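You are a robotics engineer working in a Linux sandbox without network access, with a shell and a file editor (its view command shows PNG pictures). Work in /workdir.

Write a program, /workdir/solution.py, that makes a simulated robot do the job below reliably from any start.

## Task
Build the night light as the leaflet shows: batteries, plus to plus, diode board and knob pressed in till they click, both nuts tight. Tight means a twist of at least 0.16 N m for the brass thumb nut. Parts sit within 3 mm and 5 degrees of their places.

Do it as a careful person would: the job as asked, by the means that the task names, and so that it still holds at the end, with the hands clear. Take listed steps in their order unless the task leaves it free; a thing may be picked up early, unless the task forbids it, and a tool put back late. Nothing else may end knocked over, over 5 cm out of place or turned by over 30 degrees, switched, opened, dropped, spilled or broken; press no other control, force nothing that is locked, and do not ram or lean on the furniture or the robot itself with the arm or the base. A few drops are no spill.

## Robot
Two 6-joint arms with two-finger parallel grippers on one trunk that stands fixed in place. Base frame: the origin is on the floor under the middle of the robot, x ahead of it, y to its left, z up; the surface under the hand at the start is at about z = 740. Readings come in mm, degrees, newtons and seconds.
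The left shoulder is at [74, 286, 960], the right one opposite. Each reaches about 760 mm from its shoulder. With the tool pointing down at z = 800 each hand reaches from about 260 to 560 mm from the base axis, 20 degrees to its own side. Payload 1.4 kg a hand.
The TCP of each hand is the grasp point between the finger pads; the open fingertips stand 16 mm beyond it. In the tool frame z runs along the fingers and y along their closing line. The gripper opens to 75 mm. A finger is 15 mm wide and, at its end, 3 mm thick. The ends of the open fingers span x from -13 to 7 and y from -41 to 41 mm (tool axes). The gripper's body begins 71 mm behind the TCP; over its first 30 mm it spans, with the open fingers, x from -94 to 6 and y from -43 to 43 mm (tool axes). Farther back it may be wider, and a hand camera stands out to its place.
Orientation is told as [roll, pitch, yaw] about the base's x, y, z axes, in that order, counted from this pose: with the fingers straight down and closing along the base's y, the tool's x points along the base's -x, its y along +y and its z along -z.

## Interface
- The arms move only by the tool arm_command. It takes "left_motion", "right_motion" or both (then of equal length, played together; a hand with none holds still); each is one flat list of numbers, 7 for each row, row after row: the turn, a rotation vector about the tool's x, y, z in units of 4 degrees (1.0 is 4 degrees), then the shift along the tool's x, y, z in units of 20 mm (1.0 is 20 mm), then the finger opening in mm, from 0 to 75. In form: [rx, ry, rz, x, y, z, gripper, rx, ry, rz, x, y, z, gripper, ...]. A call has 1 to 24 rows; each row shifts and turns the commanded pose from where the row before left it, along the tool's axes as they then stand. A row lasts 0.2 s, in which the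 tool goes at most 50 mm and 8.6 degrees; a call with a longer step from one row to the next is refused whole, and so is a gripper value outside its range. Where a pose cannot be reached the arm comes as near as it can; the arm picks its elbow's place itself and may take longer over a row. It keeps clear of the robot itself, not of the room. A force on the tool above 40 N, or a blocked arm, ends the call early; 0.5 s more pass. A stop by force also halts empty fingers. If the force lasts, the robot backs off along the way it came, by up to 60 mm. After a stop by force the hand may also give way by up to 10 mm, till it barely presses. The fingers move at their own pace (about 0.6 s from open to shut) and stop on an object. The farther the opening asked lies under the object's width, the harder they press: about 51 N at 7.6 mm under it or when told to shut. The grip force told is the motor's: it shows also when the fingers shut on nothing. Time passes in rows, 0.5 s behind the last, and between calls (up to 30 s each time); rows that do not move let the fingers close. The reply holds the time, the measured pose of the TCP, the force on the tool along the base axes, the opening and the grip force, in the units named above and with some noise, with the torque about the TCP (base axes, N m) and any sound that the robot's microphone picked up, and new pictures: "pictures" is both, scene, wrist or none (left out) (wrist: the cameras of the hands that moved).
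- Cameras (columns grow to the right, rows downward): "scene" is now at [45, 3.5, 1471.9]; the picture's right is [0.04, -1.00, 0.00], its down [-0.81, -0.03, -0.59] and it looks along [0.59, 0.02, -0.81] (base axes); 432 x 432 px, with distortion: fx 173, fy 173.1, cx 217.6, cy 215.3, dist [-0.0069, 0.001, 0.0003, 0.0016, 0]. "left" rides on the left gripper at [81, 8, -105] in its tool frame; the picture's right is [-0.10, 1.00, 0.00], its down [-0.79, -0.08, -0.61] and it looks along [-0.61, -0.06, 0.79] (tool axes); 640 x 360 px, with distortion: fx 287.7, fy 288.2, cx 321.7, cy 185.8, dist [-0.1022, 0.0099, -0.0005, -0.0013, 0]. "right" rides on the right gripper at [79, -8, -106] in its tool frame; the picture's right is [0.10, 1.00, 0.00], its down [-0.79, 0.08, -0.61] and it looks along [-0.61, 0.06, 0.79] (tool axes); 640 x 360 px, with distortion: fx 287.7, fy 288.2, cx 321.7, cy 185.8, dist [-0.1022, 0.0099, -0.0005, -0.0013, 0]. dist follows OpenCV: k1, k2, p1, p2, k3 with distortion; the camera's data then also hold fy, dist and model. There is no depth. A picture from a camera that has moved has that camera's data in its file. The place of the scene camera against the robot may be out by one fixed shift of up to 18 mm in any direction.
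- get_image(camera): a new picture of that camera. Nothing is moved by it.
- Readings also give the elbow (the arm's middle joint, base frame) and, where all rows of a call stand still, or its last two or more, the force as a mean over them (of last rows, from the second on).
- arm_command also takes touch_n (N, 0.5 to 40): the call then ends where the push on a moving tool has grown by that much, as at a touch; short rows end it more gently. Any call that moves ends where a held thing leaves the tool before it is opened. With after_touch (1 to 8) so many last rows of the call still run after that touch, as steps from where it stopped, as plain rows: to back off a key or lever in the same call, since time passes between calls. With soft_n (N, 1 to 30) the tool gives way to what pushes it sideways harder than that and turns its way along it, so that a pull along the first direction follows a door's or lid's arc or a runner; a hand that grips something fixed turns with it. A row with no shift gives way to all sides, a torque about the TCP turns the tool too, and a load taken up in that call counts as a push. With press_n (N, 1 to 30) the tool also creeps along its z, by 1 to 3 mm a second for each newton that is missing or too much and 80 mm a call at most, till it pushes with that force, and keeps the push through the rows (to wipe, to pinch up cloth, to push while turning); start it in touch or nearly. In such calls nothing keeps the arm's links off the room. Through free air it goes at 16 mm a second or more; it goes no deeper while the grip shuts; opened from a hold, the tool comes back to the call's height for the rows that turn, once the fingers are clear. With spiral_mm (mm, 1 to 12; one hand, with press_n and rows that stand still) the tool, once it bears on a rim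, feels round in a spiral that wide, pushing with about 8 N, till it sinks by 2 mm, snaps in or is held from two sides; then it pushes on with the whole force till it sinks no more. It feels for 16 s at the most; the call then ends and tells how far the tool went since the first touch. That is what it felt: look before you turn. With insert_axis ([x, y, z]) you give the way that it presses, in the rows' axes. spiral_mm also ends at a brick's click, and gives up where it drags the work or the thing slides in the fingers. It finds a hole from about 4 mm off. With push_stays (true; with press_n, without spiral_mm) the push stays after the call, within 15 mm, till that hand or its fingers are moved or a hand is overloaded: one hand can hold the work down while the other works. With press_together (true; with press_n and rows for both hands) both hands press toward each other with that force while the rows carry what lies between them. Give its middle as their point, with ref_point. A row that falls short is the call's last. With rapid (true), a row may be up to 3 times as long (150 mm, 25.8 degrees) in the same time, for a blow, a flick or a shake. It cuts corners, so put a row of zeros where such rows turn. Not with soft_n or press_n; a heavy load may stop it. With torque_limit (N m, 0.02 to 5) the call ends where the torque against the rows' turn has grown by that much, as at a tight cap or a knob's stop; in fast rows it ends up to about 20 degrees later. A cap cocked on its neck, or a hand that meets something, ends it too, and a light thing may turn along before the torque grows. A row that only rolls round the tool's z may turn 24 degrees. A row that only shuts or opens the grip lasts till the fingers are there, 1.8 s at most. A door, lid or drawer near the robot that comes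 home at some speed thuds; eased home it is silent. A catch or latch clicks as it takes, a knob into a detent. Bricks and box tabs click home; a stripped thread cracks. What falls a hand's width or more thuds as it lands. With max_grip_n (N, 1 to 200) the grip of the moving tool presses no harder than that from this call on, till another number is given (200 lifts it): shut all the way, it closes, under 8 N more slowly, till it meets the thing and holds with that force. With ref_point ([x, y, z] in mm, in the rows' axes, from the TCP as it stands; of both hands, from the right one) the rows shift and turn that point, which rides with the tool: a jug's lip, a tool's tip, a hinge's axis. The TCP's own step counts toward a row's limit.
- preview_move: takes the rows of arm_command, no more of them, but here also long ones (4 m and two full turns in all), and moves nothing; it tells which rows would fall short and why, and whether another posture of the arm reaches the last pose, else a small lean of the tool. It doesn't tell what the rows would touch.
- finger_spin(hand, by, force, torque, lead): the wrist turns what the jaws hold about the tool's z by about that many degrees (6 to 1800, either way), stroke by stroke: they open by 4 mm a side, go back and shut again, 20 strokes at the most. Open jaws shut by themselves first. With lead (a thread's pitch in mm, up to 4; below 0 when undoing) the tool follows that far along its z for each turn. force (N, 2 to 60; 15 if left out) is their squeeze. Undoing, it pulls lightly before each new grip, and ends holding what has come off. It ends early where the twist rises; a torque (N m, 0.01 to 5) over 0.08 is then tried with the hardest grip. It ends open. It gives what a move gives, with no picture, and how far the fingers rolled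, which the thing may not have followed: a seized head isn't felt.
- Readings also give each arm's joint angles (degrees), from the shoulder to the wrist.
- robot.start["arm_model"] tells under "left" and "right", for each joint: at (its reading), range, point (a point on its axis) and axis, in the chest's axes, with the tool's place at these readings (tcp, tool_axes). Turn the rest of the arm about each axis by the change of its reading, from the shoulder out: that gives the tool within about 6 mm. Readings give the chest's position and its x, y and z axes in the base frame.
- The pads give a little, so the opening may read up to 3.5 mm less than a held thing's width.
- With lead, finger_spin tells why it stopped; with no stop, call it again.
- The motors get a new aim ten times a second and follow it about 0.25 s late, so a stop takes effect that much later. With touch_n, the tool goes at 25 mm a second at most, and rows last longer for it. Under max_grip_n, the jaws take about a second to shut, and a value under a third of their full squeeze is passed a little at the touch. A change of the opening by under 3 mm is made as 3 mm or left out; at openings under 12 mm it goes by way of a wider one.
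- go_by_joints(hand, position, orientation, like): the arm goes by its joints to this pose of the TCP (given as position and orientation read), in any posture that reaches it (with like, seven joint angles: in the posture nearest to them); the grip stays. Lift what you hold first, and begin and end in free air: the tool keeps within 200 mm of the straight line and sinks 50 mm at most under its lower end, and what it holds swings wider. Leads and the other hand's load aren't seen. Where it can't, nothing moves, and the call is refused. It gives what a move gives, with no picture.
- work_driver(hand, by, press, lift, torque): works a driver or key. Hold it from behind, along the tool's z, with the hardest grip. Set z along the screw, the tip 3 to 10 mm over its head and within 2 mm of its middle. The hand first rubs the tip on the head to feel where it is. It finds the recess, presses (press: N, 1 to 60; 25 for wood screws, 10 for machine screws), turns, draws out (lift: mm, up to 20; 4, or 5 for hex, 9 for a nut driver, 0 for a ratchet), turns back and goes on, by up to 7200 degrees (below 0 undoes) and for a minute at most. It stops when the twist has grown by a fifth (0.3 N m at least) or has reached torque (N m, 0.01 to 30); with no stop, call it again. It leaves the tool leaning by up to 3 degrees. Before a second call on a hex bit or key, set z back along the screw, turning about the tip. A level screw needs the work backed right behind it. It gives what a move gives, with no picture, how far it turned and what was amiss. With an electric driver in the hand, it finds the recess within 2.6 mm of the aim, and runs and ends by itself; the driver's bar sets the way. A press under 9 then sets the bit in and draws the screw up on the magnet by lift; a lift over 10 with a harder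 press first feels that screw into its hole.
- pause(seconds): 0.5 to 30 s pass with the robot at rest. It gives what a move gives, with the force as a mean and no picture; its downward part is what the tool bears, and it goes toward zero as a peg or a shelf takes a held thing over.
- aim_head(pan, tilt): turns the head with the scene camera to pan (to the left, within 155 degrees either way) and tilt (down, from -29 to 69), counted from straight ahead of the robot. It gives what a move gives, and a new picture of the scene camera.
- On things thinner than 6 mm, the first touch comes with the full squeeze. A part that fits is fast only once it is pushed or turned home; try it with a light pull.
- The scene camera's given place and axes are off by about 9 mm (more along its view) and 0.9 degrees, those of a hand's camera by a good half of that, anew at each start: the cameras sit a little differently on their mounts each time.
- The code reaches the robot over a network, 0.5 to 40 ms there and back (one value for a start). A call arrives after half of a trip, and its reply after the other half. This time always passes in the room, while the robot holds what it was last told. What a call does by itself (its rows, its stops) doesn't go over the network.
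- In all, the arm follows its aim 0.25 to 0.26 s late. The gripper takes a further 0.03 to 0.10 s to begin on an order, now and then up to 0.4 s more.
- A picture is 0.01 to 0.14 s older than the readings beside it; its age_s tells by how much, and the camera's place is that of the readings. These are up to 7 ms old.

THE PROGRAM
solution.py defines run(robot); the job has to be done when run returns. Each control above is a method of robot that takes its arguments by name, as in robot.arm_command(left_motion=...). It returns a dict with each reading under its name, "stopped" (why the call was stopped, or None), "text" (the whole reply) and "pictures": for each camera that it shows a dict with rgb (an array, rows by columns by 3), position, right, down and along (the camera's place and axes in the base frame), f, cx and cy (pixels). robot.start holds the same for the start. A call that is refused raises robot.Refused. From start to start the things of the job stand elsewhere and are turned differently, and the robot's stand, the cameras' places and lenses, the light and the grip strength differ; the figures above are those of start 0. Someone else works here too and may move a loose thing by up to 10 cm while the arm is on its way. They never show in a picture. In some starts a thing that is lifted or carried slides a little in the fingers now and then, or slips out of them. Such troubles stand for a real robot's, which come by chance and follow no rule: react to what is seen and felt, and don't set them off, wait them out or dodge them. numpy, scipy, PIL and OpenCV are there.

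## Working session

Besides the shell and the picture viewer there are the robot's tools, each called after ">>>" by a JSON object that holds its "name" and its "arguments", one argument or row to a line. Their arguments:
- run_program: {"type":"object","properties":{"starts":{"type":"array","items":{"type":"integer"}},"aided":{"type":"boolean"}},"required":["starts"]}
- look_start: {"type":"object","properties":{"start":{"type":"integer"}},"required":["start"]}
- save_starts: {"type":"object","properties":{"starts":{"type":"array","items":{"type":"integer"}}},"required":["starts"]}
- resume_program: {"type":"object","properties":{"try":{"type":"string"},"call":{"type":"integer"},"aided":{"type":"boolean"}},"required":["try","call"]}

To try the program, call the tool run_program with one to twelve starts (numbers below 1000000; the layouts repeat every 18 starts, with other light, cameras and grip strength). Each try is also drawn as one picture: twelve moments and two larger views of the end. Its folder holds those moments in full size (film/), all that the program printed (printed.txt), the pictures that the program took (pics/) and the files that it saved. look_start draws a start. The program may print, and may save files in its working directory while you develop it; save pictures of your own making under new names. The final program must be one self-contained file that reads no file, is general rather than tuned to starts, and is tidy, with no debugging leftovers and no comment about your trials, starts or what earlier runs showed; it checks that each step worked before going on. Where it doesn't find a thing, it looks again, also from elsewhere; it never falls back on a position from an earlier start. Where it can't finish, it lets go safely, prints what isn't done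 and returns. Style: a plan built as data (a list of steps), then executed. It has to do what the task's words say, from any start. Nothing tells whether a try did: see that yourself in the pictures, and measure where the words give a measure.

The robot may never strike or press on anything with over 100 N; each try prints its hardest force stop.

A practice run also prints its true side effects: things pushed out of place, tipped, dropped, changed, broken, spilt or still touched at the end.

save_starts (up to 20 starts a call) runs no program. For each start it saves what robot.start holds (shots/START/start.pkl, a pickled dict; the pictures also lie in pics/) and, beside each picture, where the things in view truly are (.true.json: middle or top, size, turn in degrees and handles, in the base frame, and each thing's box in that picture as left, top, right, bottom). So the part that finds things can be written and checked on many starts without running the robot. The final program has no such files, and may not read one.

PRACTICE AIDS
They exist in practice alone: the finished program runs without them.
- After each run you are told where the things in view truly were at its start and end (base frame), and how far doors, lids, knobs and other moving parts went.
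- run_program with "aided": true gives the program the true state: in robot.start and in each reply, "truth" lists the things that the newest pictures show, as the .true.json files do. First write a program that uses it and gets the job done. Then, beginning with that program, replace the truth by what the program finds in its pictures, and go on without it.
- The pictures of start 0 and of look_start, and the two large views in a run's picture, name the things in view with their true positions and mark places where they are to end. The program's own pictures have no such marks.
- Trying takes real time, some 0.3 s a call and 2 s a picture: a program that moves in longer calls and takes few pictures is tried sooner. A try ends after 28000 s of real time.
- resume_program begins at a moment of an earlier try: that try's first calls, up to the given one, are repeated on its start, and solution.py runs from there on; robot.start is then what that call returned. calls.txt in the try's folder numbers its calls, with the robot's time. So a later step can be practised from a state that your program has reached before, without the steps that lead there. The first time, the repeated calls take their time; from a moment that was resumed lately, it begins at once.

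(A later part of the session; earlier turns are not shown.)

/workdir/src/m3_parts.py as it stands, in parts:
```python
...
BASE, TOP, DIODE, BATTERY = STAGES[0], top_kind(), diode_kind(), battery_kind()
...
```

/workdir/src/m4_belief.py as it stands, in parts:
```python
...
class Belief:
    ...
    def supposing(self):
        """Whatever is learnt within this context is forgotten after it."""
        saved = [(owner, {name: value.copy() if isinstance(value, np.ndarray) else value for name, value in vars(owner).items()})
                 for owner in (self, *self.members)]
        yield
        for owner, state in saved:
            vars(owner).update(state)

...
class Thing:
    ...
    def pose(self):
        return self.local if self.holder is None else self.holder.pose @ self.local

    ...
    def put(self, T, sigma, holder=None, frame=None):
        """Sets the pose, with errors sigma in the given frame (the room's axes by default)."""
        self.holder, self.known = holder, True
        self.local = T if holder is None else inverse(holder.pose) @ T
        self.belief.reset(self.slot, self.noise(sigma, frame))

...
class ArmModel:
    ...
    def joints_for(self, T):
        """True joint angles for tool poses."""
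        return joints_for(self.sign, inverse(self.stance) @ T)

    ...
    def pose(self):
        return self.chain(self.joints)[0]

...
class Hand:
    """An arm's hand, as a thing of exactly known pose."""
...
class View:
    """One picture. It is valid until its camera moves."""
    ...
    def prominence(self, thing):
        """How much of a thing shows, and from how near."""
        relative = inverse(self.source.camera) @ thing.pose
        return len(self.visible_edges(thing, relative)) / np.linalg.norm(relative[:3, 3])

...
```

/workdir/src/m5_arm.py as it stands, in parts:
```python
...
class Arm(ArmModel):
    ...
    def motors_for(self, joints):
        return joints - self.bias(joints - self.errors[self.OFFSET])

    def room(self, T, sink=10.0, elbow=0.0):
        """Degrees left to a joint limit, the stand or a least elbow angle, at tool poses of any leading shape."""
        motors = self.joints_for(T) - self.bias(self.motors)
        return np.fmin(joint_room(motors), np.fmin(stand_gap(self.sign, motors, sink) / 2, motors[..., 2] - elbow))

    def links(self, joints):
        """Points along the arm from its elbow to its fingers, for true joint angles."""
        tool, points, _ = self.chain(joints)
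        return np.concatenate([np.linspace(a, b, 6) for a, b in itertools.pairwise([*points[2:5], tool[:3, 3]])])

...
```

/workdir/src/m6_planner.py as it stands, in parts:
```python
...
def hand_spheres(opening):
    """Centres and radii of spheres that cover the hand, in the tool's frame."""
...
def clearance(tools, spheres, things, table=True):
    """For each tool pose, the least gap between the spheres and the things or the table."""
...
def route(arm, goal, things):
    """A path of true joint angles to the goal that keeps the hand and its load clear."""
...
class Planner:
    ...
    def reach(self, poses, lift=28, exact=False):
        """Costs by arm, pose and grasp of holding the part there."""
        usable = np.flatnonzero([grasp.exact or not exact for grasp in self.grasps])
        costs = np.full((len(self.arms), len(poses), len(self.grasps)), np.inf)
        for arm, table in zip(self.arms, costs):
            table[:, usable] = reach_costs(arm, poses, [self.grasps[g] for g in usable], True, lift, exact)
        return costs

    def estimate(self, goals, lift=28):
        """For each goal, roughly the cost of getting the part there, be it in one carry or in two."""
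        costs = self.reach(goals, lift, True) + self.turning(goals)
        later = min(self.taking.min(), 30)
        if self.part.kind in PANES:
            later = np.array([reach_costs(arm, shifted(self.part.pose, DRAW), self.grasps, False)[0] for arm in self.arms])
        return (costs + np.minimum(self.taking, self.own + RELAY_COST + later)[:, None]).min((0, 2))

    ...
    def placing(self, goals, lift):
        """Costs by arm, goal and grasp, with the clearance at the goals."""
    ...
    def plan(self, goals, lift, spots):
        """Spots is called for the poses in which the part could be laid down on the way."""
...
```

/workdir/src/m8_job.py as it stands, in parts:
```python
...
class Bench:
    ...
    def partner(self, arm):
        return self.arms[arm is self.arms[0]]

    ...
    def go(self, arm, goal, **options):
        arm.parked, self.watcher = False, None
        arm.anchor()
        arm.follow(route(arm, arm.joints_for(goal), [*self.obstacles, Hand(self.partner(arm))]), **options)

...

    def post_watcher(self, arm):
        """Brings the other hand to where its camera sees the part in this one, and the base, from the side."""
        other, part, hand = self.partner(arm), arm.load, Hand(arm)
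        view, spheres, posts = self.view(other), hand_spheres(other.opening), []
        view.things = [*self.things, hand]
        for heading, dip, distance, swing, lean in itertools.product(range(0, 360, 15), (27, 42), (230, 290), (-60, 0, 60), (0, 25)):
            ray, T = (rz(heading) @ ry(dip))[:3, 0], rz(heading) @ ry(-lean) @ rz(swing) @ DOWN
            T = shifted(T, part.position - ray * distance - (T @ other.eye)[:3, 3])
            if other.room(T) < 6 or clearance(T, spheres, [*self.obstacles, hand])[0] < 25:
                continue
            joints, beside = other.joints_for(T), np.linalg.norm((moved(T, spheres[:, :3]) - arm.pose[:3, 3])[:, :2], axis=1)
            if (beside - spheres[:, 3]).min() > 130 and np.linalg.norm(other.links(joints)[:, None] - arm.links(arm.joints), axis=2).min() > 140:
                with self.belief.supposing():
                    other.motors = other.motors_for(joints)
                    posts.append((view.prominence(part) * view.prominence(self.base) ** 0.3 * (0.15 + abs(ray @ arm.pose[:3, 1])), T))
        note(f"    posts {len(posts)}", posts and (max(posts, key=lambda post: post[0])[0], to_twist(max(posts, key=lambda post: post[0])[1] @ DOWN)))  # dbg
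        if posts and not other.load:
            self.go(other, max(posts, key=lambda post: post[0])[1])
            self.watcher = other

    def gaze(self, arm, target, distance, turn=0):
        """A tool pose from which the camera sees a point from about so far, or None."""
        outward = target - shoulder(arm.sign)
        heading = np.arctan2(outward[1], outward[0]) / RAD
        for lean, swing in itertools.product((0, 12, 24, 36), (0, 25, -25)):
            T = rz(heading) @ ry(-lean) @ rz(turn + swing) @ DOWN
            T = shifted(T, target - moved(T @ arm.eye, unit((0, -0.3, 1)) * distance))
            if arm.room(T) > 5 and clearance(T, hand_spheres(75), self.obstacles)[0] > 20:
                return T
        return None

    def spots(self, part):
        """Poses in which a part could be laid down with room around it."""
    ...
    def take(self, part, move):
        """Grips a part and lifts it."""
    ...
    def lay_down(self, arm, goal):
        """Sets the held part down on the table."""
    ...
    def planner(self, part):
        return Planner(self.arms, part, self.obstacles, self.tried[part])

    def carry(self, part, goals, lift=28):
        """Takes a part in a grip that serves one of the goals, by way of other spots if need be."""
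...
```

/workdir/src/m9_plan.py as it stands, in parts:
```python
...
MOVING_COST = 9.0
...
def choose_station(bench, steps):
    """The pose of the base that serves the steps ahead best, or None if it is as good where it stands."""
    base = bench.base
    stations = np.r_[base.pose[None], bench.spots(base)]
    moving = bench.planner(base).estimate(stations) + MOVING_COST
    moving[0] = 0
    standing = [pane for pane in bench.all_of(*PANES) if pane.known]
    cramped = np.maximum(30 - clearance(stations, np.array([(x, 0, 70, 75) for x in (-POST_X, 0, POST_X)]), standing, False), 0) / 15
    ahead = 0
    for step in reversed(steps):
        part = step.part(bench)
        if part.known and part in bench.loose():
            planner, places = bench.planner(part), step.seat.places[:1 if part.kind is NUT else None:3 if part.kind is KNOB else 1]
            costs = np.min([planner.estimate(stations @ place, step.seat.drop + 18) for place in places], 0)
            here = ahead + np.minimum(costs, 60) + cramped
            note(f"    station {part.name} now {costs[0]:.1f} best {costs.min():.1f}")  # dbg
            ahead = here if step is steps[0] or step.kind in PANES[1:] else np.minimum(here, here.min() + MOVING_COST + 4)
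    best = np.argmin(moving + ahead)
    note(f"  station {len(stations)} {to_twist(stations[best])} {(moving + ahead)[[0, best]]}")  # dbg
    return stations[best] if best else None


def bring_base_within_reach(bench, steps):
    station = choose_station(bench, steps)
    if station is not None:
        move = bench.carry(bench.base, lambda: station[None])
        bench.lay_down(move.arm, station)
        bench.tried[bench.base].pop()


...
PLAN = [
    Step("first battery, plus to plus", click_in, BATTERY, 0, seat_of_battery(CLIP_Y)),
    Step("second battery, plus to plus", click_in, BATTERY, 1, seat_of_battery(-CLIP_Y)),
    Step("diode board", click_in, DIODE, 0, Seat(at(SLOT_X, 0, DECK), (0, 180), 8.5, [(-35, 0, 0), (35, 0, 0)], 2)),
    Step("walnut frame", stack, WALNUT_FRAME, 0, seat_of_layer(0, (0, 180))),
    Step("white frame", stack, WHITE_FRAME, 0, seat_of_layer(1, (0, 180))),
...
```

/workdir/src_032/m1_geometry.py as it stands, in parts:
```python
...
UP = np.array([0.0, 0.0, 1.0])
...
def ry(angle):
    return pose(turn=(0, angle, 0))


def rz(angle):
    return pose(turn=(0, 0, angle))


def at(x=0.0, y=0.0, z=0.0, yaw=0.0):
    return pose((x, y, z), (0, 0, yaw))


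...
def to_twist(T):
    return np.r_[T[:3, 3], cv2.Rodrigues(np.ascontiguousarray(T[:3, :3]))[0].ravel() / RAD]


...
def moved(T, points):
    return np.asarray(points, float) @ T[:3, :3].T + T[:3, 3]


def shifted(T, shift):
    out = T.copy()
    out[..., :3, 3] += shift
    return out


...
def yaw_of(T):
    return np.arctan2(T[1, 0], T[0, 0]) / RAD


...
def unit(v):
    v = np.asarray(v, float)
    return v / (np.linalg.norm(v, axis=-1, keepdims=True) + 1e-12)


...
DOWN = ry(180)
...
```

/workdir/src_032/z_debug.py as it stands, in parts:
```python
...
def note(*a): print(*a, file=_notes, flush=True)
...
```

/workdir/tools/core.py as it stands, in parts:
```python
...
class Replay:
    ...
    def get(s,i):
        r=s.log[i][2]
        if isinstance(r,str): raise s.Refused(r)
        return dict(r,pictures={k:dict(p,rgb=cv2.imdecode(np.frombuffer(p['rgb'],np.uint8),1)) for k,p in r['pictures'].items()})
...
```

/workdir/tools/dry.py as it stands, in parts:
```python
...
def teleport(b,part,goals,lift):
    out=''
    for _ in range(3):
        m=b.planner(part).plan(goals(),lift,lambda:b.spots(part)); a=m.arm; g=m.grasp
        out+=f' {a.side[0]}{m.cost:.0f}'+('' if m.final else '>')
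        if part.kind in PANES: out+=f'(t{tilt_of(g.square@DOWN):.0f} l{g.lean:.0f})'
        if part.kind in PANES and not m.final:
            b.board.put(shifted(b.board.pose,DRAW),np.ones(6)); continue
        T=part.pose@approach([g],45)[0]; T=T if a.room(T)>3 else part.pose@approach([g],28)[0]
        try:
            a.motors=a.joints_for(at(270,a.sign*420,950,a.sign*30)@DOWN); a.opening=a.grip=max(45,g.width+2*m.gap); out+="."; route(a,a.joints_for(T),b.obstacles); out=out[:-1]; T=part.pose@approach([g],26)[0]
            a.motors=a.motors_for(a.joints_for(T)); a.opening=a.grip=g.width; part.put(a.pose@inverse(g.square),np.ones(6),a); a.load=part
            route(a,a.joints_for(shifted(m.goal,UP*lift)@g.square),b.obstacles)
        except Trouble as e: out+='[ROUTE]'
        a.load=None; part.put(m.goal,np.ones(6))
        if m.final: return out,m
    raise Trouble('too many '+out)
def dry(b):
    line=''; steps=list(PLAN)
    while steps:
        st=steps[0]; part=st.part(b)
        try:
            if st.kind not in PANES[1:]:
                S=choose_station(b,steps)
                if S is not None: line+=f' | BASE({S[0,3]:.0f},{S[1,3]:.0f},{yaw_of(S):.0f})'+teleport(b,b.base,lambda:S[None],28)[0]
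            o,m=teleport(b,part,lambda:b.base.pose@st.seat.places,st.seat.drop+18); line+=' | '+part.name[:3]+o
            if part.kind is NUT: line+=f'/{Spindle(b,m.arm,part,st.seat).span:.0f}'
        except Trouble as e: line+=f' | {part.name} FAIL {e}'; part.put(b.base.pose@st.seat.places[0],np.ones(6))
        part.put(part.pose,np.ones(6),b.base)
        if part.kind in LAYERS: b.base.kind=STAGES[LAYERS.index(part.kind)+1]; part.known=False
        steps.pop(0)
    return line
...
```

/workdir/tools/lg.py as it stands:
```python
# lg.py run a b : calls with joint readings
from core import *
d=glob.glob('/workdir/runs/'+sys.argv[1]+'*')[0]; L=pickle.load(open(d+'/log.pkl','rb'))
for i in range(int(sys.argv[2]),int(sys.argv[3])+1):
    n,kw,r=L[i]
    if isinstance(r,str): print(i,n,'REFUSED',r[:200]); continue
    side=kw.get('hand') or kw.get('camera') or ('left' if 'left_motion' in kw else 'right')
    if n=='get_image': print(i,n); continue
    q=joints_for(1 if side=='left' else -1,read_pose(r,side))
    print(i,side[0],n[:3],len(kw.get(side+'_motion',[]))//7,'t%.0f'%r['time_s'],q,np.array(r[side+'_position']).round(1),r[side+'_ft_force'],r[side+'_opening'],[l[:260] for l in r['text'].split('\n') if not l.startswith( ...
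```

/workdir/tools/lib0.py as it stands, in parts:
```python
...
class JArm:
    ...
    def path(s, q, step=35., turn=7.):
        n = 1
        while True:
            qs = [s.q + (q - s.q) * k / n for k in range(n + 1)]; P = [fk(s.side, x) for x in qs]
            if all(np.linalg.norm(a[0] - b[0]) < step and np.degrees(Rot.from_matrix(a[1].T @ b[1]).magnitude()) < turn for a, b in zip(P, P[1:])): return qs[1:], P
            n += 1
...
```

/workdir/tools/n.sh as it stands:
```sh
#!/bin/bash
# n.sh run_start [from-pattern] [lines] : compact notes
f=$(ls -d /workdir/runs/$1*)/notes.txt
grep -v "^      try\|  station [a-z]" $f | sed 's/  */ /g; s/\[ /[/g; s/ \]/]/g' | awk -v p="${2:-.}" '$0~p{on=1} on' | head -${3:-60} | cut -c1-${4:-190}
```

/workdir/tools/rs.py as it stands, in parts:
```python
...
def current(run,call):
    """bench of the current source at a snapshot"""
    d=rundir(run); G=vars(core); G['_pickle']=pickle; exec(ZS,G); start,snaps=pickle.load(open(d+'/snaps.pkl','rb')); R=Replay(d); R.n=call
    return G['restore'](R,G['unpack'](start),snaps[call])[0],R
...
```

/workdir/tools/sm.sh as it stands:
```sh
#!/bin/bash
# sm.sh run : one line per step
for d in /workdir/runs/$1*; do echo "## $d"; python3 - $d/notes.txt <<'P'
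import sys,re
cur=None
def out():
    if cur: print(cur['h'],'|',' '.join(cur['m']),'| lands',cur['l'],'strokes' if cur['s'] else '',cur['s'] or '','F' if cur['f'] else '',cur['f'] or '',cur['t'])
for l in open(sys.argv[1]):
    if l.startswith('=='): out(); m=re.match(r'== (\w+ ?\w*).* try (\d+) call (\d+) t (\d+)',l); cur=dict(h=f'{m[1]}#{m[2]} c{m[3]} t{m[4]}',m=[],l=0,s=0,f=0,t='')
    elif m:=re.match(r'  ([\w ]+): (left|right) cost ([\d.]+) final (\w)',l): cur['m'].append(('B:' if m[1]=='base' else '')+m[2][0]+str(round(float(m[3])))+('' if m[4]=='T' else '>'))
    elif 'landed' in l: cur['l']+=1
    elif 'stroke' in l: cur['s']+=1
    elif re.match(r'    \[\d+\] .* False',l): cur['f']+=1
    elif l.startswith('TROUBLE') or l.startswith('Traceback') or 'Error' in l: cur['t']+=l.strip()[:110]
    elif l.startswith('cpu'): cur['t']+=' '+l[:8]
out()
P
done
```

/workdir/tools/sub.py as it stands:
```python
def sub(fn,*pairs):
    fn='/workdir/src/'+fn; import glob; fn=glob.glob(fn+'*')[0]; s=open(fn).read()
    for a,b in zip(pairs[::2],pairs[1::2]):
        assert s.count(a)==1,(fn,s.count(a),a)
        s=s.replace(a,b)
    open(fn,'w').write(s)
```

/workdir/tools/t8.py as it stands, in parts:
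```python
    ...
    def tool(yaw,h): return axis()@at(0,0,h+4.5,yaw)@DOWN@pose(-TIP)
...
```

```bash
cd /workdir; sed -i 's/Fingers/Hand/g' tools/e7.py; python3 - <<'E'
import sys; sys.path.insert(0,'tools')
from sub import sub
sub('m8','''        if posts and not other.load:
            self.go(other, max(posts, key=lambda post: post[0])[1])
            self.watcher = other
''','''        if posts and not other.load:
            with contextlib.suppress(Trouble):
                self.go(other, max(posts, key=lambda post: post[0])[1])
                self.watcher = other
''','''        spots = spots[gaps >= np.clip(np.sort(gaps)[-40], 9, 18)]''','''        spots = spots[gaps >= np.clip(np.sort(gaps)[-40:].min(initial=18), 9, 18)]''')
E
tools/sm.sh 032_start31; tools/n.sh 032_start31 "== orange" 40; cat tools/e7.py | head -30
```

```text
## /workdir/runs/032_start31
first battery#0 c0 t0 | r2 | lands 1   F 1 
second battery#0 c62 t138 | r2 | lands 1     
diode board#0 c90 t185 | r0 | lands 1     
walnut frame#0 c125 t240 | l1 | lands 1     
white frame#0 c151 t295 | l4 | lands 0     TROUBLE call 153: the white frame has been moved
white frame#1 c153 t310 | l15> | lands 0     TROUBLE call 156: the left arm does not reach that far
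white frame#2 c156 t327 | l16> l1 | lands 1     
top plate#0 c208 t416 | l2 | lands 1     
first nut#0 c248 t480 | r0 | lands 0     TROUBLE call 257: the right arm has stopped short: stopped in row 5 (right hand): the held thing left the tool
first nut#1 c257 t505 | r0 | lands 1 strokes 12   
second nut#0 c373 t696 | r17> l0 | lands 1 strokes 11   
knob#0 c492 t900 | r2 | lands 1     
orange pane#0 c528 t950 | r0 | lands 1     
green pane#0 c561 t991 | r4> r0 | lands 2     
blue pane#0 c645 t1102 | r3 | lands 1      cpu 325.
== orange pane try 0 call 528 t 950
 station 217 [455.45 -38.63 742.99 0.08 -0.22 -66.88] [18.04 18.04]
 orange pane: right cost 0.0 final True gap 8.0 tool [1.5 0. 55.78 0. 0. 0.] goal [456.34 -81.68 769.59 0.08 -0.22 -66.88]
 [530] pane board True 1.00/72/1.5 slip 0 
 [530] orange pane True 0.88/38/1.6 slip 0 
 [531] pane board True 1.00/88/0.7 slip 0 
 [531] orange pane True 0.85/35/1.5 slip 0 
 steer 0 miss 0.74 [0. 0. 0. 0.06 0.22 0.]
 grasp err [1.06 -3.04 1.65 0.53 0.03 -0.1]
 [537] pane board True 0.98/96/2.9 slip 0 
 [537] orange pane True 0.92/35/1.9 slip 0 
 in hand [-1.22 0.07 -2.43 -0.12 2.12 -0.24] 3.2 [-0.6, 0.6, -2.2]
 [539] base True 1.00/382/1.9 slip 0 
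 [539] diode board None None 
 [539] orange pane True 0.73/27/0.7 slip 0 
 [541] base True 1.00/378/1.7 slip 0 
 [541] diode board None None 
 [541] orange pane True 0.95/35/0.7 slip 0 
 steer 5 miss 0.45 [0. 0.9 0. 0.08 0.04 0.02]
 [547] base True 1.00/379/2.1 slip 0 
 [547] diode board None None 
 [547] orange pane True 0.97/36/1.2 slip 0 
 steer 2 miss 0.27 [0. 0.9 0. -0.02 -0.07 -0.03]
 [550] base True 1.00/380/2.1 slip 0 
 [550] diode board None None 
 [550] orange pane True 1.00/37/1.4 slip 0 
 steer 1 miss 0.27 [0. 0.9 0. 0.05 0.01 -0.]
 [552] base True 1.00/382/2.0 slip 0 
 [552] diode board None None 
 [552] orange pane True 1.00/37/1.2 slip 0 
 steer 1 miss 0.11 [0. 0.9 0. 0.01 -0. -0.03]
 hover [-0.05 2.75 24.63] 6.625511310385448 [24. 42. 78. 57. 89. 91.] [-0.19 -0.26 -0.43 0.09 -0.18 0.]
 sunk [-0.06 -0.72 16.1] -1.9046603340266728 [-1.7, -1.7, 2.2]
 rubbed [0.39 -0.94 9.89] -8.108406000217357 [0.6, 0.2, 2.4]
 [556] base True 0.99/348/0.9 slip 0 
 [556] diode board None None 
 [556] orange pane True 1.00/20/0.8 slip 0 
 landed [0. 0.] [0.43 -0.38 10.64] -7.360188823357632 TRUE [39.58 -16.8 67.] yaw 0.0 tilt 1 base [456.0, -38.0, 769.0] -67.0
 lowered [0.22 0.02 -0.65] [-0.5, -1.0, 5.1]
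 [558] base True 0.99/338/1.7 slip 0 
from e6 import *
def note(*a): print(*a)
import core; core.note=note
def prep(s):
    b,shots,tr=load(s); S=Search(b.belief,b.things)
    for a,r in shots:
        a.reply=r; a.take_reading(r); v=View(a,r['pictures'][a.side],b.things)
        if a.opening>28: v.track(Hand(a))
        S.add(v)
    for k in range(len(S.shots)): S.recall(k).draw_mask()
    return b,S,tr
def err(t,tr):
    c=moved(t.pose,(t.kind.low+t.kind.high)/2); u=min([u for u in tr if NAMES[u['name']] is t.kind],key=lambda u:np.linalg.norm(c-u['centre']))
    return c-u['centre'],wrapped(yaw_of(t.pose)-u['yaw']),tilt_of(t.pose),u['tilt']
if __name__=='__main__':
  for s in map(int,sys.argv[1:]):
    b,S,tr=prep(s)
    for t,turns in zip(b.things[:3],((0,180),(0,90,180,270),(0,90))):
        t0=time.time(); G=S.guesses(t.kind,740,3); t1=time.time()
        o,T,tally=S.choose(t,[(T@rz(k),(50,50,.1,.05,.05,10),i) for T,i in G for k in turns]); S.suppose(t,*o)
        print(s,t.name,'%.1f %.1f'%(t1-t0,time.time()-t1),tally,err(t,tr))
```

```bash
cd /workdir; python3 - <<'E'
import sys; sys.path.insert(0,'tools')
from sub import sub
s=open('src/m8_job.py').read()
a=s.index('    def post_watcher'); b=s.index('    def gaze')
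s=s[:a]+'''    def watch_posts(self, arm):
        """Poses of the other hand from which its camera sees the part in this one, and the base, from the side; the best first."""
        other, part, hand = self.partner(arm), arm.load, Hand(arm)
        view = View(other, self.robot.start["pictures"][other.side], [*self.things, hand])
        spheres, posts = hand_spheres(other.opening), []
        for heading, dip, distance, swing, lean in itertools.product(range(0, 360, 15), (27, 42), (230, 290), (-60, 0, 60), (0, 25)):
            ray, T = (rz(heading) @ ry(dip))[:3, 0], rz(heading) @ ry(-lean) @ rz(swing) @ DOWN
            T = shifted(T, part.position - ray * distance - (T @ other.eye)[:3, 3])
            if other.room(T) < 6 or clearance(T, spheres, [*self.obstacles, hand])[0] < 25:
                continue
            joints, beside = other.joints_for(T), np.linalg.norm((moved(T, spheres[:, :3]) - arm.pose[:3, 3])[:, :2], axis=1)
            if (beside - spheres[:, 3]).min() > 130 and np.linalg.norm(other.links(joints)[:, None] - arm.links(arm.joints), axis=2).min() > 140:
                with self.belief.supposing():
                    other.motors = other.motors_for(joints)
                    posts.append((view.prominence(part) * view.prominence(self.base) ** 0.3 * (0.15 + abs(ray @ arm.pose[:3, 1])), T))
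        note(f"    posts {len(posts)}", posts and (max(posts, key=lambda post: post[0])[0], to_twist(max(posts, key=lambda post: post[0])[1] @ DOWN)))  # dbg
        return [T for worth, T in sorted(posts, key=lambda post: -post[0]) if worth > 0]

    def post_watcher(self, arm):
        """Has the other hand watch the part in this one."""
        other = self.partner(arm)
        for T in [] if other.load else self.watch_posts(arm)[:3]:
            with contextlib.suppress(Trouble):
                self.go(other, T)
                self.watcher = other
                return

'''+s[b:]
open('src/m8_job.py','w').write(s)
s=open('tools/dry.py').read()
s=s.replace('''            route(a,a.joints_for(shifted(m.goal,UP*lift)@g.square),b.obstacles)
''','''            route(a,a.joints_for(shifted(m.goal,UP*lift)@g.square),b.obstacles)
            if m.final and part is not b.base:
                a.motors=a.motors_for(a.joints_for(shifted(m.goal,UP*lift)@g.square)); o=b.partner(a); o.motors=o.joints_for(at(270,o.sign*420,950,o.sign*30)@DOWN); o.opening=o.grip=30
                t0=time.time(); P=b.watch_posts(a); out+=f' W{len(P)}'
                if P:
                    out+=f'/{abs(unit(part.position-(P[0]@o.eye)[:3,3])@a.pose[:3,1]):.1f}'; out+='!'; route(o,o.joints_for(P[0]),[*b.obstacles,Hand(a)]); out=out[:-1]
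                core.note('    posts time',time.time()-t0)
''')
open('tools/dry.py','w').write(s)
E
(python3 tools/dry.py 0 1 2 & python3 tools/dry.py 3 4 5; wait); grep "posts" fits/dry0.txt | head -30
```

```text
0  | bat r2 W26/0.7 | BASE(422,0,120) l1 | bat r2 W37/0.8 | dio r1 W13/0.6 | wal l1 W45/0.9 | whi l16> l1 W45/0.9 | top l3 W61/0.8 | nut r12> l0 W18/0.8/220 | nut r0 W19/0.6/220 | kno r0 W15/0.4 | ora r0(t0 l0) W21/0.8 | gre r4>(t0 l-9) r1(t10 l0) W21/0.6 | blu r6(t0 l0) W15/0.4 41s
3  | BASE(372,0,90) l1 | bat r2 W27/0.6 | bat r4 W35/0.8 | dio r0 W11/0.6 | wal l1 W44/0.9 | whi l7 W45/0.8 | top l2 W69/0.8 | nut r8> l0 W22/0.8/220 | nut r0 W12/0.2/220 | kno r0 W12/0.4 | ora r1(t10 l0) W15/0.6 | gre r4>(t0 l-9) r3(t10 l0) W15/0.6 | blu r7(t0 l0) W12/0.6 42s
1  | BASE(374,100,-60) r1 | bat r10> l2 W23/0.9 | bat r4 W11/0.8 | dio r0 W10/0.6 | wal l1 W44/0.9 | whi l1 W44/0.9 | top l3 W44/0.9 | nut r10> l0 W21/0.6/220 | nut r8> l0 W10/0.9/220 | kno l1 W13/0.4 | ora r1(t10 l0) W14/0.6 | gre r1(t10 l0) W22/0.6 | blu r4(t20 l0) W23/0.4 40s
4  | BASE(401,75,-120) l0 | bat r6 W27/0.9 | bat l2 W35/0.6 | dio r0 W14/0.9 | wal l1 W0 | whi l16> l1 W0 | top l2 W0 | nut r1 W17/0.8/210 | nut r8> l0 W13/0.4/220 | kno r1 W22/0.6 | ora r1(t10 l0) W13/0.9 | gre r2(t10 l0) W15/0.9 | blu r5(t10 l0) W20/0.9 45s
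5  | BASE(292,150,-90) l0 | bat l3 W10/0.6 | bat l2 W20/0.6 | dio r3 W9/0.4 | wal l1 W37/0.6 | whi l2 W49/0.6 | top l2 W56/0.6 | nut r2 W13/0.6/180 | nut r9> l0 W7/0.4/220 | kno l0 W20/0.6 | ora r1(t10 l0) W10/0.4 | gre r2(t10 l0) W10/0.4 | blu r3(t10 l0) W16/0.4 49s
2  | BASE(348,50,-60) l0 | bat r11> r2 W10/0.6 | bat l10> r2 W11/0.8 | dio r6 W24/0.5 | wal l20> l2 W32/0.9 | whi l1 W32/0.9 | top l4 W19/0.9 | nut r1 W11/0.2/220 | nut r8> l0 W8/0.4/220 | kno l20> l0 W8/0.9 | ora r0(t0 l0) W9/0.4 | gre r0(t0 l0) W11/0.4 | blu r1(t0 l0) W14/0.4 57s
    posts 28 (np.float64(0.1863865367628849), array([441.14, 141.9 , 795.21,  -0.  ,  -0.  , -15.  ]))
    posts time 0.8585817813873291
    posts 37 (np.float64(0.140820627357981), array([252.14,  18.13, 822.46,   0.  ,  -0.  ,  60.  ]))
    posts time 0.9151592254638672
    posts 16 (np.float64(0.17641076472542536), array([509.8 , 182.08, 840.1 , -25.43,  -3.35, -44.27]))
    posts time 0.7466306686401367
    posts 45 (np.float64(1.2474115019427774), array([ 383.84, -129.48,  840.3 ,   19.89,  -15.26,  -14.76]))
    posts time 1.0897107124328613
    posts 45 (np.float64(0.8866011413465128), array([ 305.31, -141.97,  867.54,   17.88,  -17.88,  -29.52]))
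    posts time 1.0439844131469727
    posts 63 (np.float64(1.3519798349188252), array([ 418.66, -134.89,  843.29,   21.65,  -12.5 ,   -0.  ]))
    posts time 1.229527235031128
    posts 24 (np.float64(0.14867328554109344), array([253.31, -51.91, 867.56,  17.88, -17.88, -29.52]))
    posts time 0.7467272281646729
    posts 24 (np.float64(0.16860624139642702), array([359.25,  52.38, 869.05, -17.88, -17.88,  29.52]))
    posts time 0.701077938079834
    posts 17 (np.float64(0.05429157370677884), array([499.94, 189.77, 841.96,  -0.  ,  -0.  , -30.  ]))
    posts time 0.7402398586273193
    posts 21 (np.float64(0.29321212261610047), array([245.23, 108.7 , 861.6 , -13.08, -22.66,  59.01]))
    posts time 0.7888619899749756
    posts 21 (np.float64(0.3457975244483773), array([234.05, 100.7 , 893.9 ,   0.  ,  -0.  ,  60.  ]))
    posts time 0.7900886535644531
    posts 15 (np.float64(0.24932772812727397), array([273.42, 169.04, 861.62, -17.88, -17.88,  29.52]))
    posts time 0.7240438461303711
```

```bash
cd /workdir; tools/sm.sh 032_start43;  tools/sm.sh 032_start48; tools/sm.sh 032_start36; tools/sm.sh 032_start38;  tools/sm.sh 032_start40;
```

```text
## /workdir/runs/032_start43
first battery#0 c0 t0 | B:l0 | lands 0     TROUBLE call 49: the left arm has stopped short: stopped in row 12 (left hand): the held thing left the tool; 
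first battery#1 c49 t124 | l3 | lands 1     
second battery#0 c89 t189 | l2 | lands 0     TROUBLE call 98: the left arm has stopped short: stopped in row 11 (left hand): the held thing left the tool; 
second battery#1 c98 t209 | l4 | lands 1     
diode board#0 c140 t279 | r4 | lands 3     
walnut frame#0 c212 t374 | l1 | lands 1     
white frame#0 c247 t432 | l20> l1 | lands 1     
top plate#0 c302 t518 | l2 | lands 0     TROUBLE call 309: the top plate has left the hand
top plate#1 c309 t534 | l5 | lands 1     
first nut#0 c346 t598 | B:l38> | lands 0     TROUBLE call 362: no arm can take the base to its place
first nut#1 c362 t623 | l4 | lands 3     TROUBLE call 439: the nut does not find its way into its place
first nut#2 c439 t725 | l0 | lands 1 strokes 11   
second nut#0 c544 t890 | r8> l0 | lands 1 strokes 11   
knob#0 c656 t1074 | l0 | lands 1     
orange pane#0 c685 t1117 | r4 | lands 1   F 1 
green pane#0 c733 t1174 | r4> r5 | lands 4     
blue pane#0 c891 t1362 | r11 | lands 1      cpu 294.
## /workdir/runs/032_start48
first battery#0 c0 t0 | B:l0 l2 | lands 1     
second battery#0 c81 t175 | l2 | lands 1     
diode board#0 c115 t222 | r1 | lands 0     TROUBLE call 126: the right arm has stopped short: stopped in row 19 (right hand): the held thing left the too
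diode board#1 c126 t251 | r1 | lands 0     TROUBLE call 145: the right arm has stopped short: stopped in row 22 (right hand): the held thing left the too
diode board#2 c145 t297 |  | lands 0     TROUBLE call 231: the diode board is nowhere to be seen
diode board#3 c231 t506 |  | lands 0      cpu 444.
## /workdir/runs/032_start36
first battery#0 c0 t0 | r2 | lands 1     
second battery#0 c70 t143 | B:l0 r2 | lands 1     
diode board#0 c114 t227 | r0 | lands 1     
walnut frame#0 c150 t285 | l1 | lands 2     
white frame#0 c205 t366 | l15> l1 | lands 1     
top plate#0 c253 t449 | B:r5 l2 | lands 1     
first nut#0 c307 t538 | r0 | lands 8 strokes 11   
second nut#0 c513 t804 | B:l0 r13> l0 | lands 1 strokes 11   
knob#0 c641 t1019 | r0 | lands 1     
orange pane#0 c668 t1061 | B:l0 r0 | lands 1     
green pane#0 c727 t1143 | r5> r4 | lands 2     
blue pane#0 c796 t1242 | r8 | lands 9   F 3 TROUBLE call 1086: the blue pane does not find its way into its place
blue pane#1 c1086 t1539 |  | lands 6   F 1 TROUBLE call 1270: the blue pane does not find its way into its place
blue pane#2 c1270 t1740 |  | lands 9   F 4 TROUBLE call 1556: the blue pane does not find its way into its place
blue pane#3 c1556 t2030 |  | lands 9   F 2 TROUBLE call 1879: the blue pane does not find its way into its place
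blue pane#4 c1879 t2385 |  | lands 9     TROUBLE call 2158: the blue pane does not find its way into its place
blue pane#5 c2158 t2650 |  | lands 9   F 1 TROUBLE call 2434: the blue pane does not find its way into its place
blue pane#6 c2434 t2910 |  | lands 9   F 4 TROUBLE call 2747: the blue pane does not find its way into its place cpu 371.
## /workdir/runs/032_start38
first battery#0 c0 t0 | B:l0 r10> r2 | lands 1   F 1 
second battery#0 c96 t209 | r10> l2 | lands 1     
diode board#0 c143 t297 | r7 | lands 1     
walnut frame#0 c185 t359 |  | lands 0     TROUBLE call 185: no arm can take the walnut frame to its place
walnut frame#1 c185 t359 |  | lands 0     TROUBLE call 186: no arm can take the walnut frame to its place
walnut frame#2 c186 t370 |  | lands 0     TROUBLE call 187: no arm can take the walnut frame to its place
walnut frame#3 c187 t381 |  | lands 0   F 2 TROUBLE call 226: no arm can take the walnut frame to its place
walnut frame#4 c226 t466 |  | lands 0     TROUBLE call 226: no arm can take the walnut frame to its place
walnut frame#5 c226 t466 |  | lands 0     TROUBLE call 226: no arm can take the walnut frame to its place
walnut frame#6 c226 t466 |  | lands 0   F 2 TROUBLE call 264: no arm can take the walnut frame to its place cpu 398.
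## /workdir/runs/032_start40
first battery#0 c0 t0 | B:l0 r10> | lands 0     TROUBLE call 63: the fingers have not closed on the battery
first battery#1 c63 t153 | l10> | lands 0     TROUBLE call 82: the fingers have not closed on the battery
first battery#2 c82 t201 | r10> l2 | lands 1     
second battery#0 c144 t310 | r2 | lands 2     
diode board#0 c204 t387 | r1 | lands 2     
walnut frame#0 c260 t462 | l1 | lands 1     
white frame#0 c293 t520 | l16> | lands 0   F 1 TROUBLE call 309: the white frame does not lie where it was put
white frame#1 c309 t557 | l1 | lands 1     
top plate#0 c349 t632 | l2 | lands 2     
first nut#0 c412 t721 | r8> l0 | lands 1 strokes 11   
second nut#0 c529 t910 | r0 | lands 1 strokes 11   
knob#0 c623 t1073 | r0 | lands 0   F 1 TROUBLE call 626: the knob is not where it was
knob#1 c626 t1085 | r0 | lands 2     
orange pane#0 c699 t1176 | r2 | lands 5   F 1 
green pane#0 c849 t1331 | r2 | lands 6     
blue pane#0 c1044 t1557 | r4 | lands 9      cpu 340.
```

```bash
cd /workdir; python3 - <<'E'
import sys; sys.path.insert(0,'tools')
from sub import sub
sub('m9','''    """The pose of the base that serves the steps ahead best, or None if it is as good where it stands."""
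    base = bench.base
    stations = np.r_[base.pose[None], bench.spots(base)]
    moving = bench.planner(base).estimate(stations) + MOVING_COST
    moving[0] = 0
''','''    """The move of the base that serves the steps ahead best, or None if it is as good where it stands."""
    stations = np.r_[bench.base.pose[None], bench.spots(bench.base)]
''','''    best = np.argmin(moving + ahead)
    note(f"  station {len(stations)} {to_twist(stations[best])} {(moving + ahead)[[0, best]]}")  # dbg
    return stations[best] if best else None


def bring_base_within_reach(bench, steps):
    station = choose_station(bench, steps)
    if station is not None:
        move = bench.carry(bench.base, lambda: station[None])
        bench.lay_down(move.arm, station)
        bench.tried[bench.base].pop()
''','''    mover = bench.planner(bench.base)
    costs = mover.taking[:, None] + MOVING_COST + ahead[:, None]
    few = (costs + mover.reach(stations, exact=True)).min((0, 2)).argsort()[:12]
    move = mover.move(costs[:, few] + mover.placing(stations[few], 28), stations[few], True)
    note(f"  station {len(stations)} {to_twist(move.goal)} {ahead[0]:.1f} {move.cost:.1f}")  # dbg
    return move if move.cost < ahead[0] else None


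def bring_base_within_reach(bench, steps):
    move = choose_station(bench, steps)
    if move:
        note(f"  base: {move.arm.side} cost {move.grasp.cost:.1f} final True")  # dbg
        bench.take(bench.base, move)
        bench.lay_down(move.arm, move.goal)
        bench.tried[bench.base].pop()
''')
s=open('tools/dry.py').read()
s=s.replace("if S is not None: line+=f' | BASE({S[0,3]:.0f},{S[1,3]:.0f},{yaw_of(S):.0f})'+teleport(b,b.base,lambda:S[None],28)[0]","if S is not None: S=S.goal; line+=f' | BASE({S[0,3]:.0f},{S[1,3]:.0f},{yaw_of(S):.0f})'+teleport(b,b.base,lambda:S[None],28)[0]")
s=s.replace("if m.final and part is not b.base:","if m.final and part is not b.base and os.environ.get('W'):").replace("import core\n","import core,os\n")
open('tools/dry.py','w').write(s)
E
cat > tools/u2.py <<'E'
from rs import *
for run,call,k in (('032_start38',185,3),('032_start43',346,6),('032_start40',0,0)):
    if call==0:
        b,R=current(run,63)
    else: b,R=current(run,call)
    steps=PLAN[k:]; st=steps[0]; part=st.part(b)
    if not part.known: part.known=True
    t0=time.time(); m=choose_station(b,steps); print(run,m and (m.arm.side,to_twist(m.goal),m.cost),time.time()-t0)
    if m: b.base.put(m.goal,np.ones(6))
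    try:
        m=b.planner(part).plan(b.base.pose@st.seat.places,st.seat.drop+18,lambda:b.spots(part)); print('  ',m.arm.side,m.cost,m.final,m.gap,to_twist(m.grasp.tool@DOWN),to_twist(m.goal),to_twist(part.pose))
    except Trouble as e: print(e)
E
python3 tools/u2.py & python3 tools/dry.py 6 7 8; wait
```

```text
032_start38 None 5.8539698123931885
   left 19.812608257887693 False 8.0 [-104.5    -9.45   18.07   23.51   23.51  -87.75] [245.74 397.41 755.98   0.01  -0.04  91.5 ] [212.93 493.62 749.66 -11.46  -9.84  96.47]
032_start43 ('left', array([368.15, 175.  , 743.  ,   0.  ,   0.  , -90.  ]), np.float64(53.404078550536745)) 1.95412278175354
   left 3.7432120631182224 True 8.0 [ 0.75  1.3  20.3   0.   -0.   60.  ] [368.15  71.   787.55   0.     0.   -90.  ] [ 333.64 -166.34  739.98   -0.06   -0.03   -0.01]
032_start40 None 5.010860443115234
   right 10.502731602875716 False 8.0 [-21.5   0.   12.8   0.   -0.  180. ] [ 424.56  -25.    747.      0.      0.   -120.  ] [ 336.31 -123.11  752.77   -0.4    -0.44  -83.77]
6  | BASE(363,0,90) l0 | bat r2 | bat r3 | dio r0 | wal l1 | whi l2 | top l2 | nut r12> l0/220 | nut r11> r0/220 | kno r0 | ora r1(t10 l0) | gre r4>(t0 l-9) r3(t10 l0) | blu r6(t0 l0) 54s
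7  | BASE(364,150,-90) l2 | bat l2 | bat l4 | dio r1 | wal l1 | whi l19> l1 | top l6 | nut r0/220 | nut l2/220 | kno l0 | ora r1(t10 l0) | gre r4>(t0 l9) r4(t20 l0) | blu r11(t30 l0) 35s
8  | BASE(348,75,-60) r1 | bat r3 | bat r11> r2 | dio r1 | wal l4 | whi l1 | top l2 | nut r14> l0/220 | nut r8> l0/220 | kno r0 | ora r0(t0 l0) | gre r0(t0 l0) | blu r1(t10 l0) 52s
```

```bash
cd /workdir; tools/n.sh 032_start48 "diode board try 2" 30; python3 tools/lg.py 032_start48 143 156 | cut -c1-200; cat tools/pics.py
```

```text
== diode board try 2 call 145 t 297
 found diode board False [367.43 68.43 790.71 0.35 -0.8 60.32] [130.15 99.]
 [159] fingers True 0.96/106/2.9 slip 0 
 [161] fingers True 0.96/106/1.9 slip 0 
 [178] fingers True 0.90/99/2.2 slip 0 
 [180] fingers True 0.78/86/1.5 slip 0 
 found diode board False [367.43 68.38 790.74 0.33 -0.81 60.32] [0. 0.]
 [197] fingers True 0.95/105/2.6 slip 0 
 [199] fingers True 0.95/104/2.5 slip 0 
 [216] fingers True 0.84/92/1.9 slip 0 
 [218] fingers True 0.69/76/2.1 slip 0 
 found diode board False [367.41 68.34 790.76 0.32 -0.81 60.28] [0. 0.]
TROUBLE call 231: the diode board is nowhere to be seen
== diode board try 3 call 231 t 506
 [235] fingers True 0.97/107/2.4 slip 0 
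 [237] fingers True 0.95/105/2.2 slip 0 
 [254] fingers True 0.92/101/1.8 slip 0 
 [256] fingers True 0.79/87/1.6 slip 0 
 found base True [388.29 100.45 743.01 -0.01 0. -120.13] [1955. 347.]
 found pane board True [403.4 -195.32 739.98 -0.02 -0.01 -89.93] [1607. 77.]
 found frame board True [413.49 419.98 740. 0.01 -0.05 94.54] [968. 299.]
 found top plate True [413.39 420.64 756.09 0.22 -0.02 -85.36] [2460. 21.]
 found walnut frame True [289.58 471.57 751.43 11.58 -10.4 -67.05] [1760. 238.]
 found white frame True [503.19 438.79 756.17 0.39 -0.31 -88.73] [1527. 192.]
 found orange pane True [423.46 -128.58 745.81 0.04 -0.43 -90.01] [210. 22.]
 found green pane True [498.84 -257.38 745.99 -0.41 -0.1 -89.96] [512. 47.]
 found blue pane True [498.46 -129.23 746.07 -0.23 -0.02 -89.93] [407. 50.]
 found diode board False [367.4 68.31 790.77 0.36 -0.83 60.31] [0. 0.]
 found nut True [234.7 -217.07 739.89 -0.02 0.01 -0.05] [270. 6.]
 found nut True [546.99 -315.7 739.96 -0.05 -0.03 -0.07] [198. 9.]
143 r arm 5 t291 [ 21.08  19.09 126.24  20.7  101.85  65.84] [ 372.3 -174.1  800. ] [-0.4, -1.4, -2.8] 41.3 
144 r go_ 0 t292 [ 21.03  19.1  126.2   20.77 101.75  65.81] [ 372.3 -174.1  800.1] [0.0, -0.5, -2.8] 41.3 
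145 r arm 23 t297 [49.68 54.05 63.14 53.37 86.79 -8.3 ] [365.4  64.5 812.1] [-0.1, 0.4, 0.7] 0.0 ['stopped in row 22 (right hand): the held thing left the tool; the commanded pose is now the measured 
146 r arm 2 t298 [49.62 54.04 63.02 53.29 86.85 -8.36] [366.6  64.8 812.7] [0.7, -0.8, 1.5] 8.0 
147 r arm 9 t301 [49.54 51.81 56.65 62.   86.87 -8.34] [366.7  63.8 858.3] [0.5, -0.9, -1.4] 8.0 
148 r go_ 0 t302 [49.56 51.92 56.41 62.23 86.89 -8.33] [366.6  63.8 858.5] [0.1, -0.2, -2.8] 8.0 
149 r arm 24 t307 [-30.52   4.05 107.58  69.43  89.15   2.58] [ 269.1 -418.1  949.4] [3.1, -1.7, 0.3] 8.0 
150 l go_ 0 t308 [-29.27   4.82 105.7   71.58  88.9    0.13] [270.9 414.4 954.9] [1.7, 0.3, 0.2] 18.2 
151 l arm 21 t312 [ 37.17  30.74  82.84  69.88  87.36 -75.77] [382.4  99.4 902.9] [-3.2, 2.2, 0.0] 8.3 
152 l go_ 0 t313 [ 37.21  30.78  82.8   69.88  87.37 -75.93] [382.5  99.1 902.8] [-2.6, 2.6, -0.9] 8.3 
153 l arm 9 t316 [ 35.53  31.5   80.87  71.14  87.97 -27.07] [355.9 106.1 909.3] [-3.2, 2.6, -0.9] 8.3 
154 l go_ 0 t316 [ 35.49  31.47  80.88  71.14  87.95 -26.7 ] [355.7 106.1 909.4] [-3.3, 2.2, -1.2] 8.3 
155 l arm 8 t318 [33.84 31.08 81.12 70.66 88.   21.71] [340.9  85.1 911.8] [2.9, -1.3, 0.7] 8.3 
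156 l go_ 0 t319 [33.87 31.09 81.1  70.69 88.07 22.14] [340.8  84.8 911.8] [2.8, -2.5, -0.2] 8.3 
# pics.py run cols scale crop(x0,y0,x1,y1|-) idx...   montage of logged pictures by call index
from core import *
R=Replay(glob.glob('/workdir/runs/'+sys.argv[1]+'*')[0]); cols=int(sys.argv[2]); sc=float(sys.argv[3]); crop=[0,0,640,360] if sys.argv[4]=='-' else [int(x) for x in sys.argv[4].split(',')]
have=[i for i,l in enumerate(R.log) if not isinstance(l[2],str) and l[2]['pictures']]; out=[]
for a in sys.argv[5:]:
    idx=[i for i in have if int(a.split(':')[0])<=i<=int(a.split(':')[1])] if ':' in a else [min(have,key=lambda i:abs(i-int(a)))]
    for i in idx:
        for k,p in R.get(i)['pictures'].items():
            o=cv2.resize(p['rgb'][crop[1]:crop[3],crop[0]:crop[2]],None,fx=sc,fy=sc,interpolation=cv2.INTER_CUBIC if sc>1 else cv2.INTER_AREA)
            o=(255*(o/255.)**.8).astype(np.uint8); cv2.putText(o,f'{i}{k[0]}',(2,12),0,.45,(255,0,0),1); out.append(o)
save('/workdir/view/a.png',grid(out,cols))
```

```bash
cd /workdir; python3 tools/pics.py 032_start48 2 1 - 151 153 155 157
```

```text
(no output)
```

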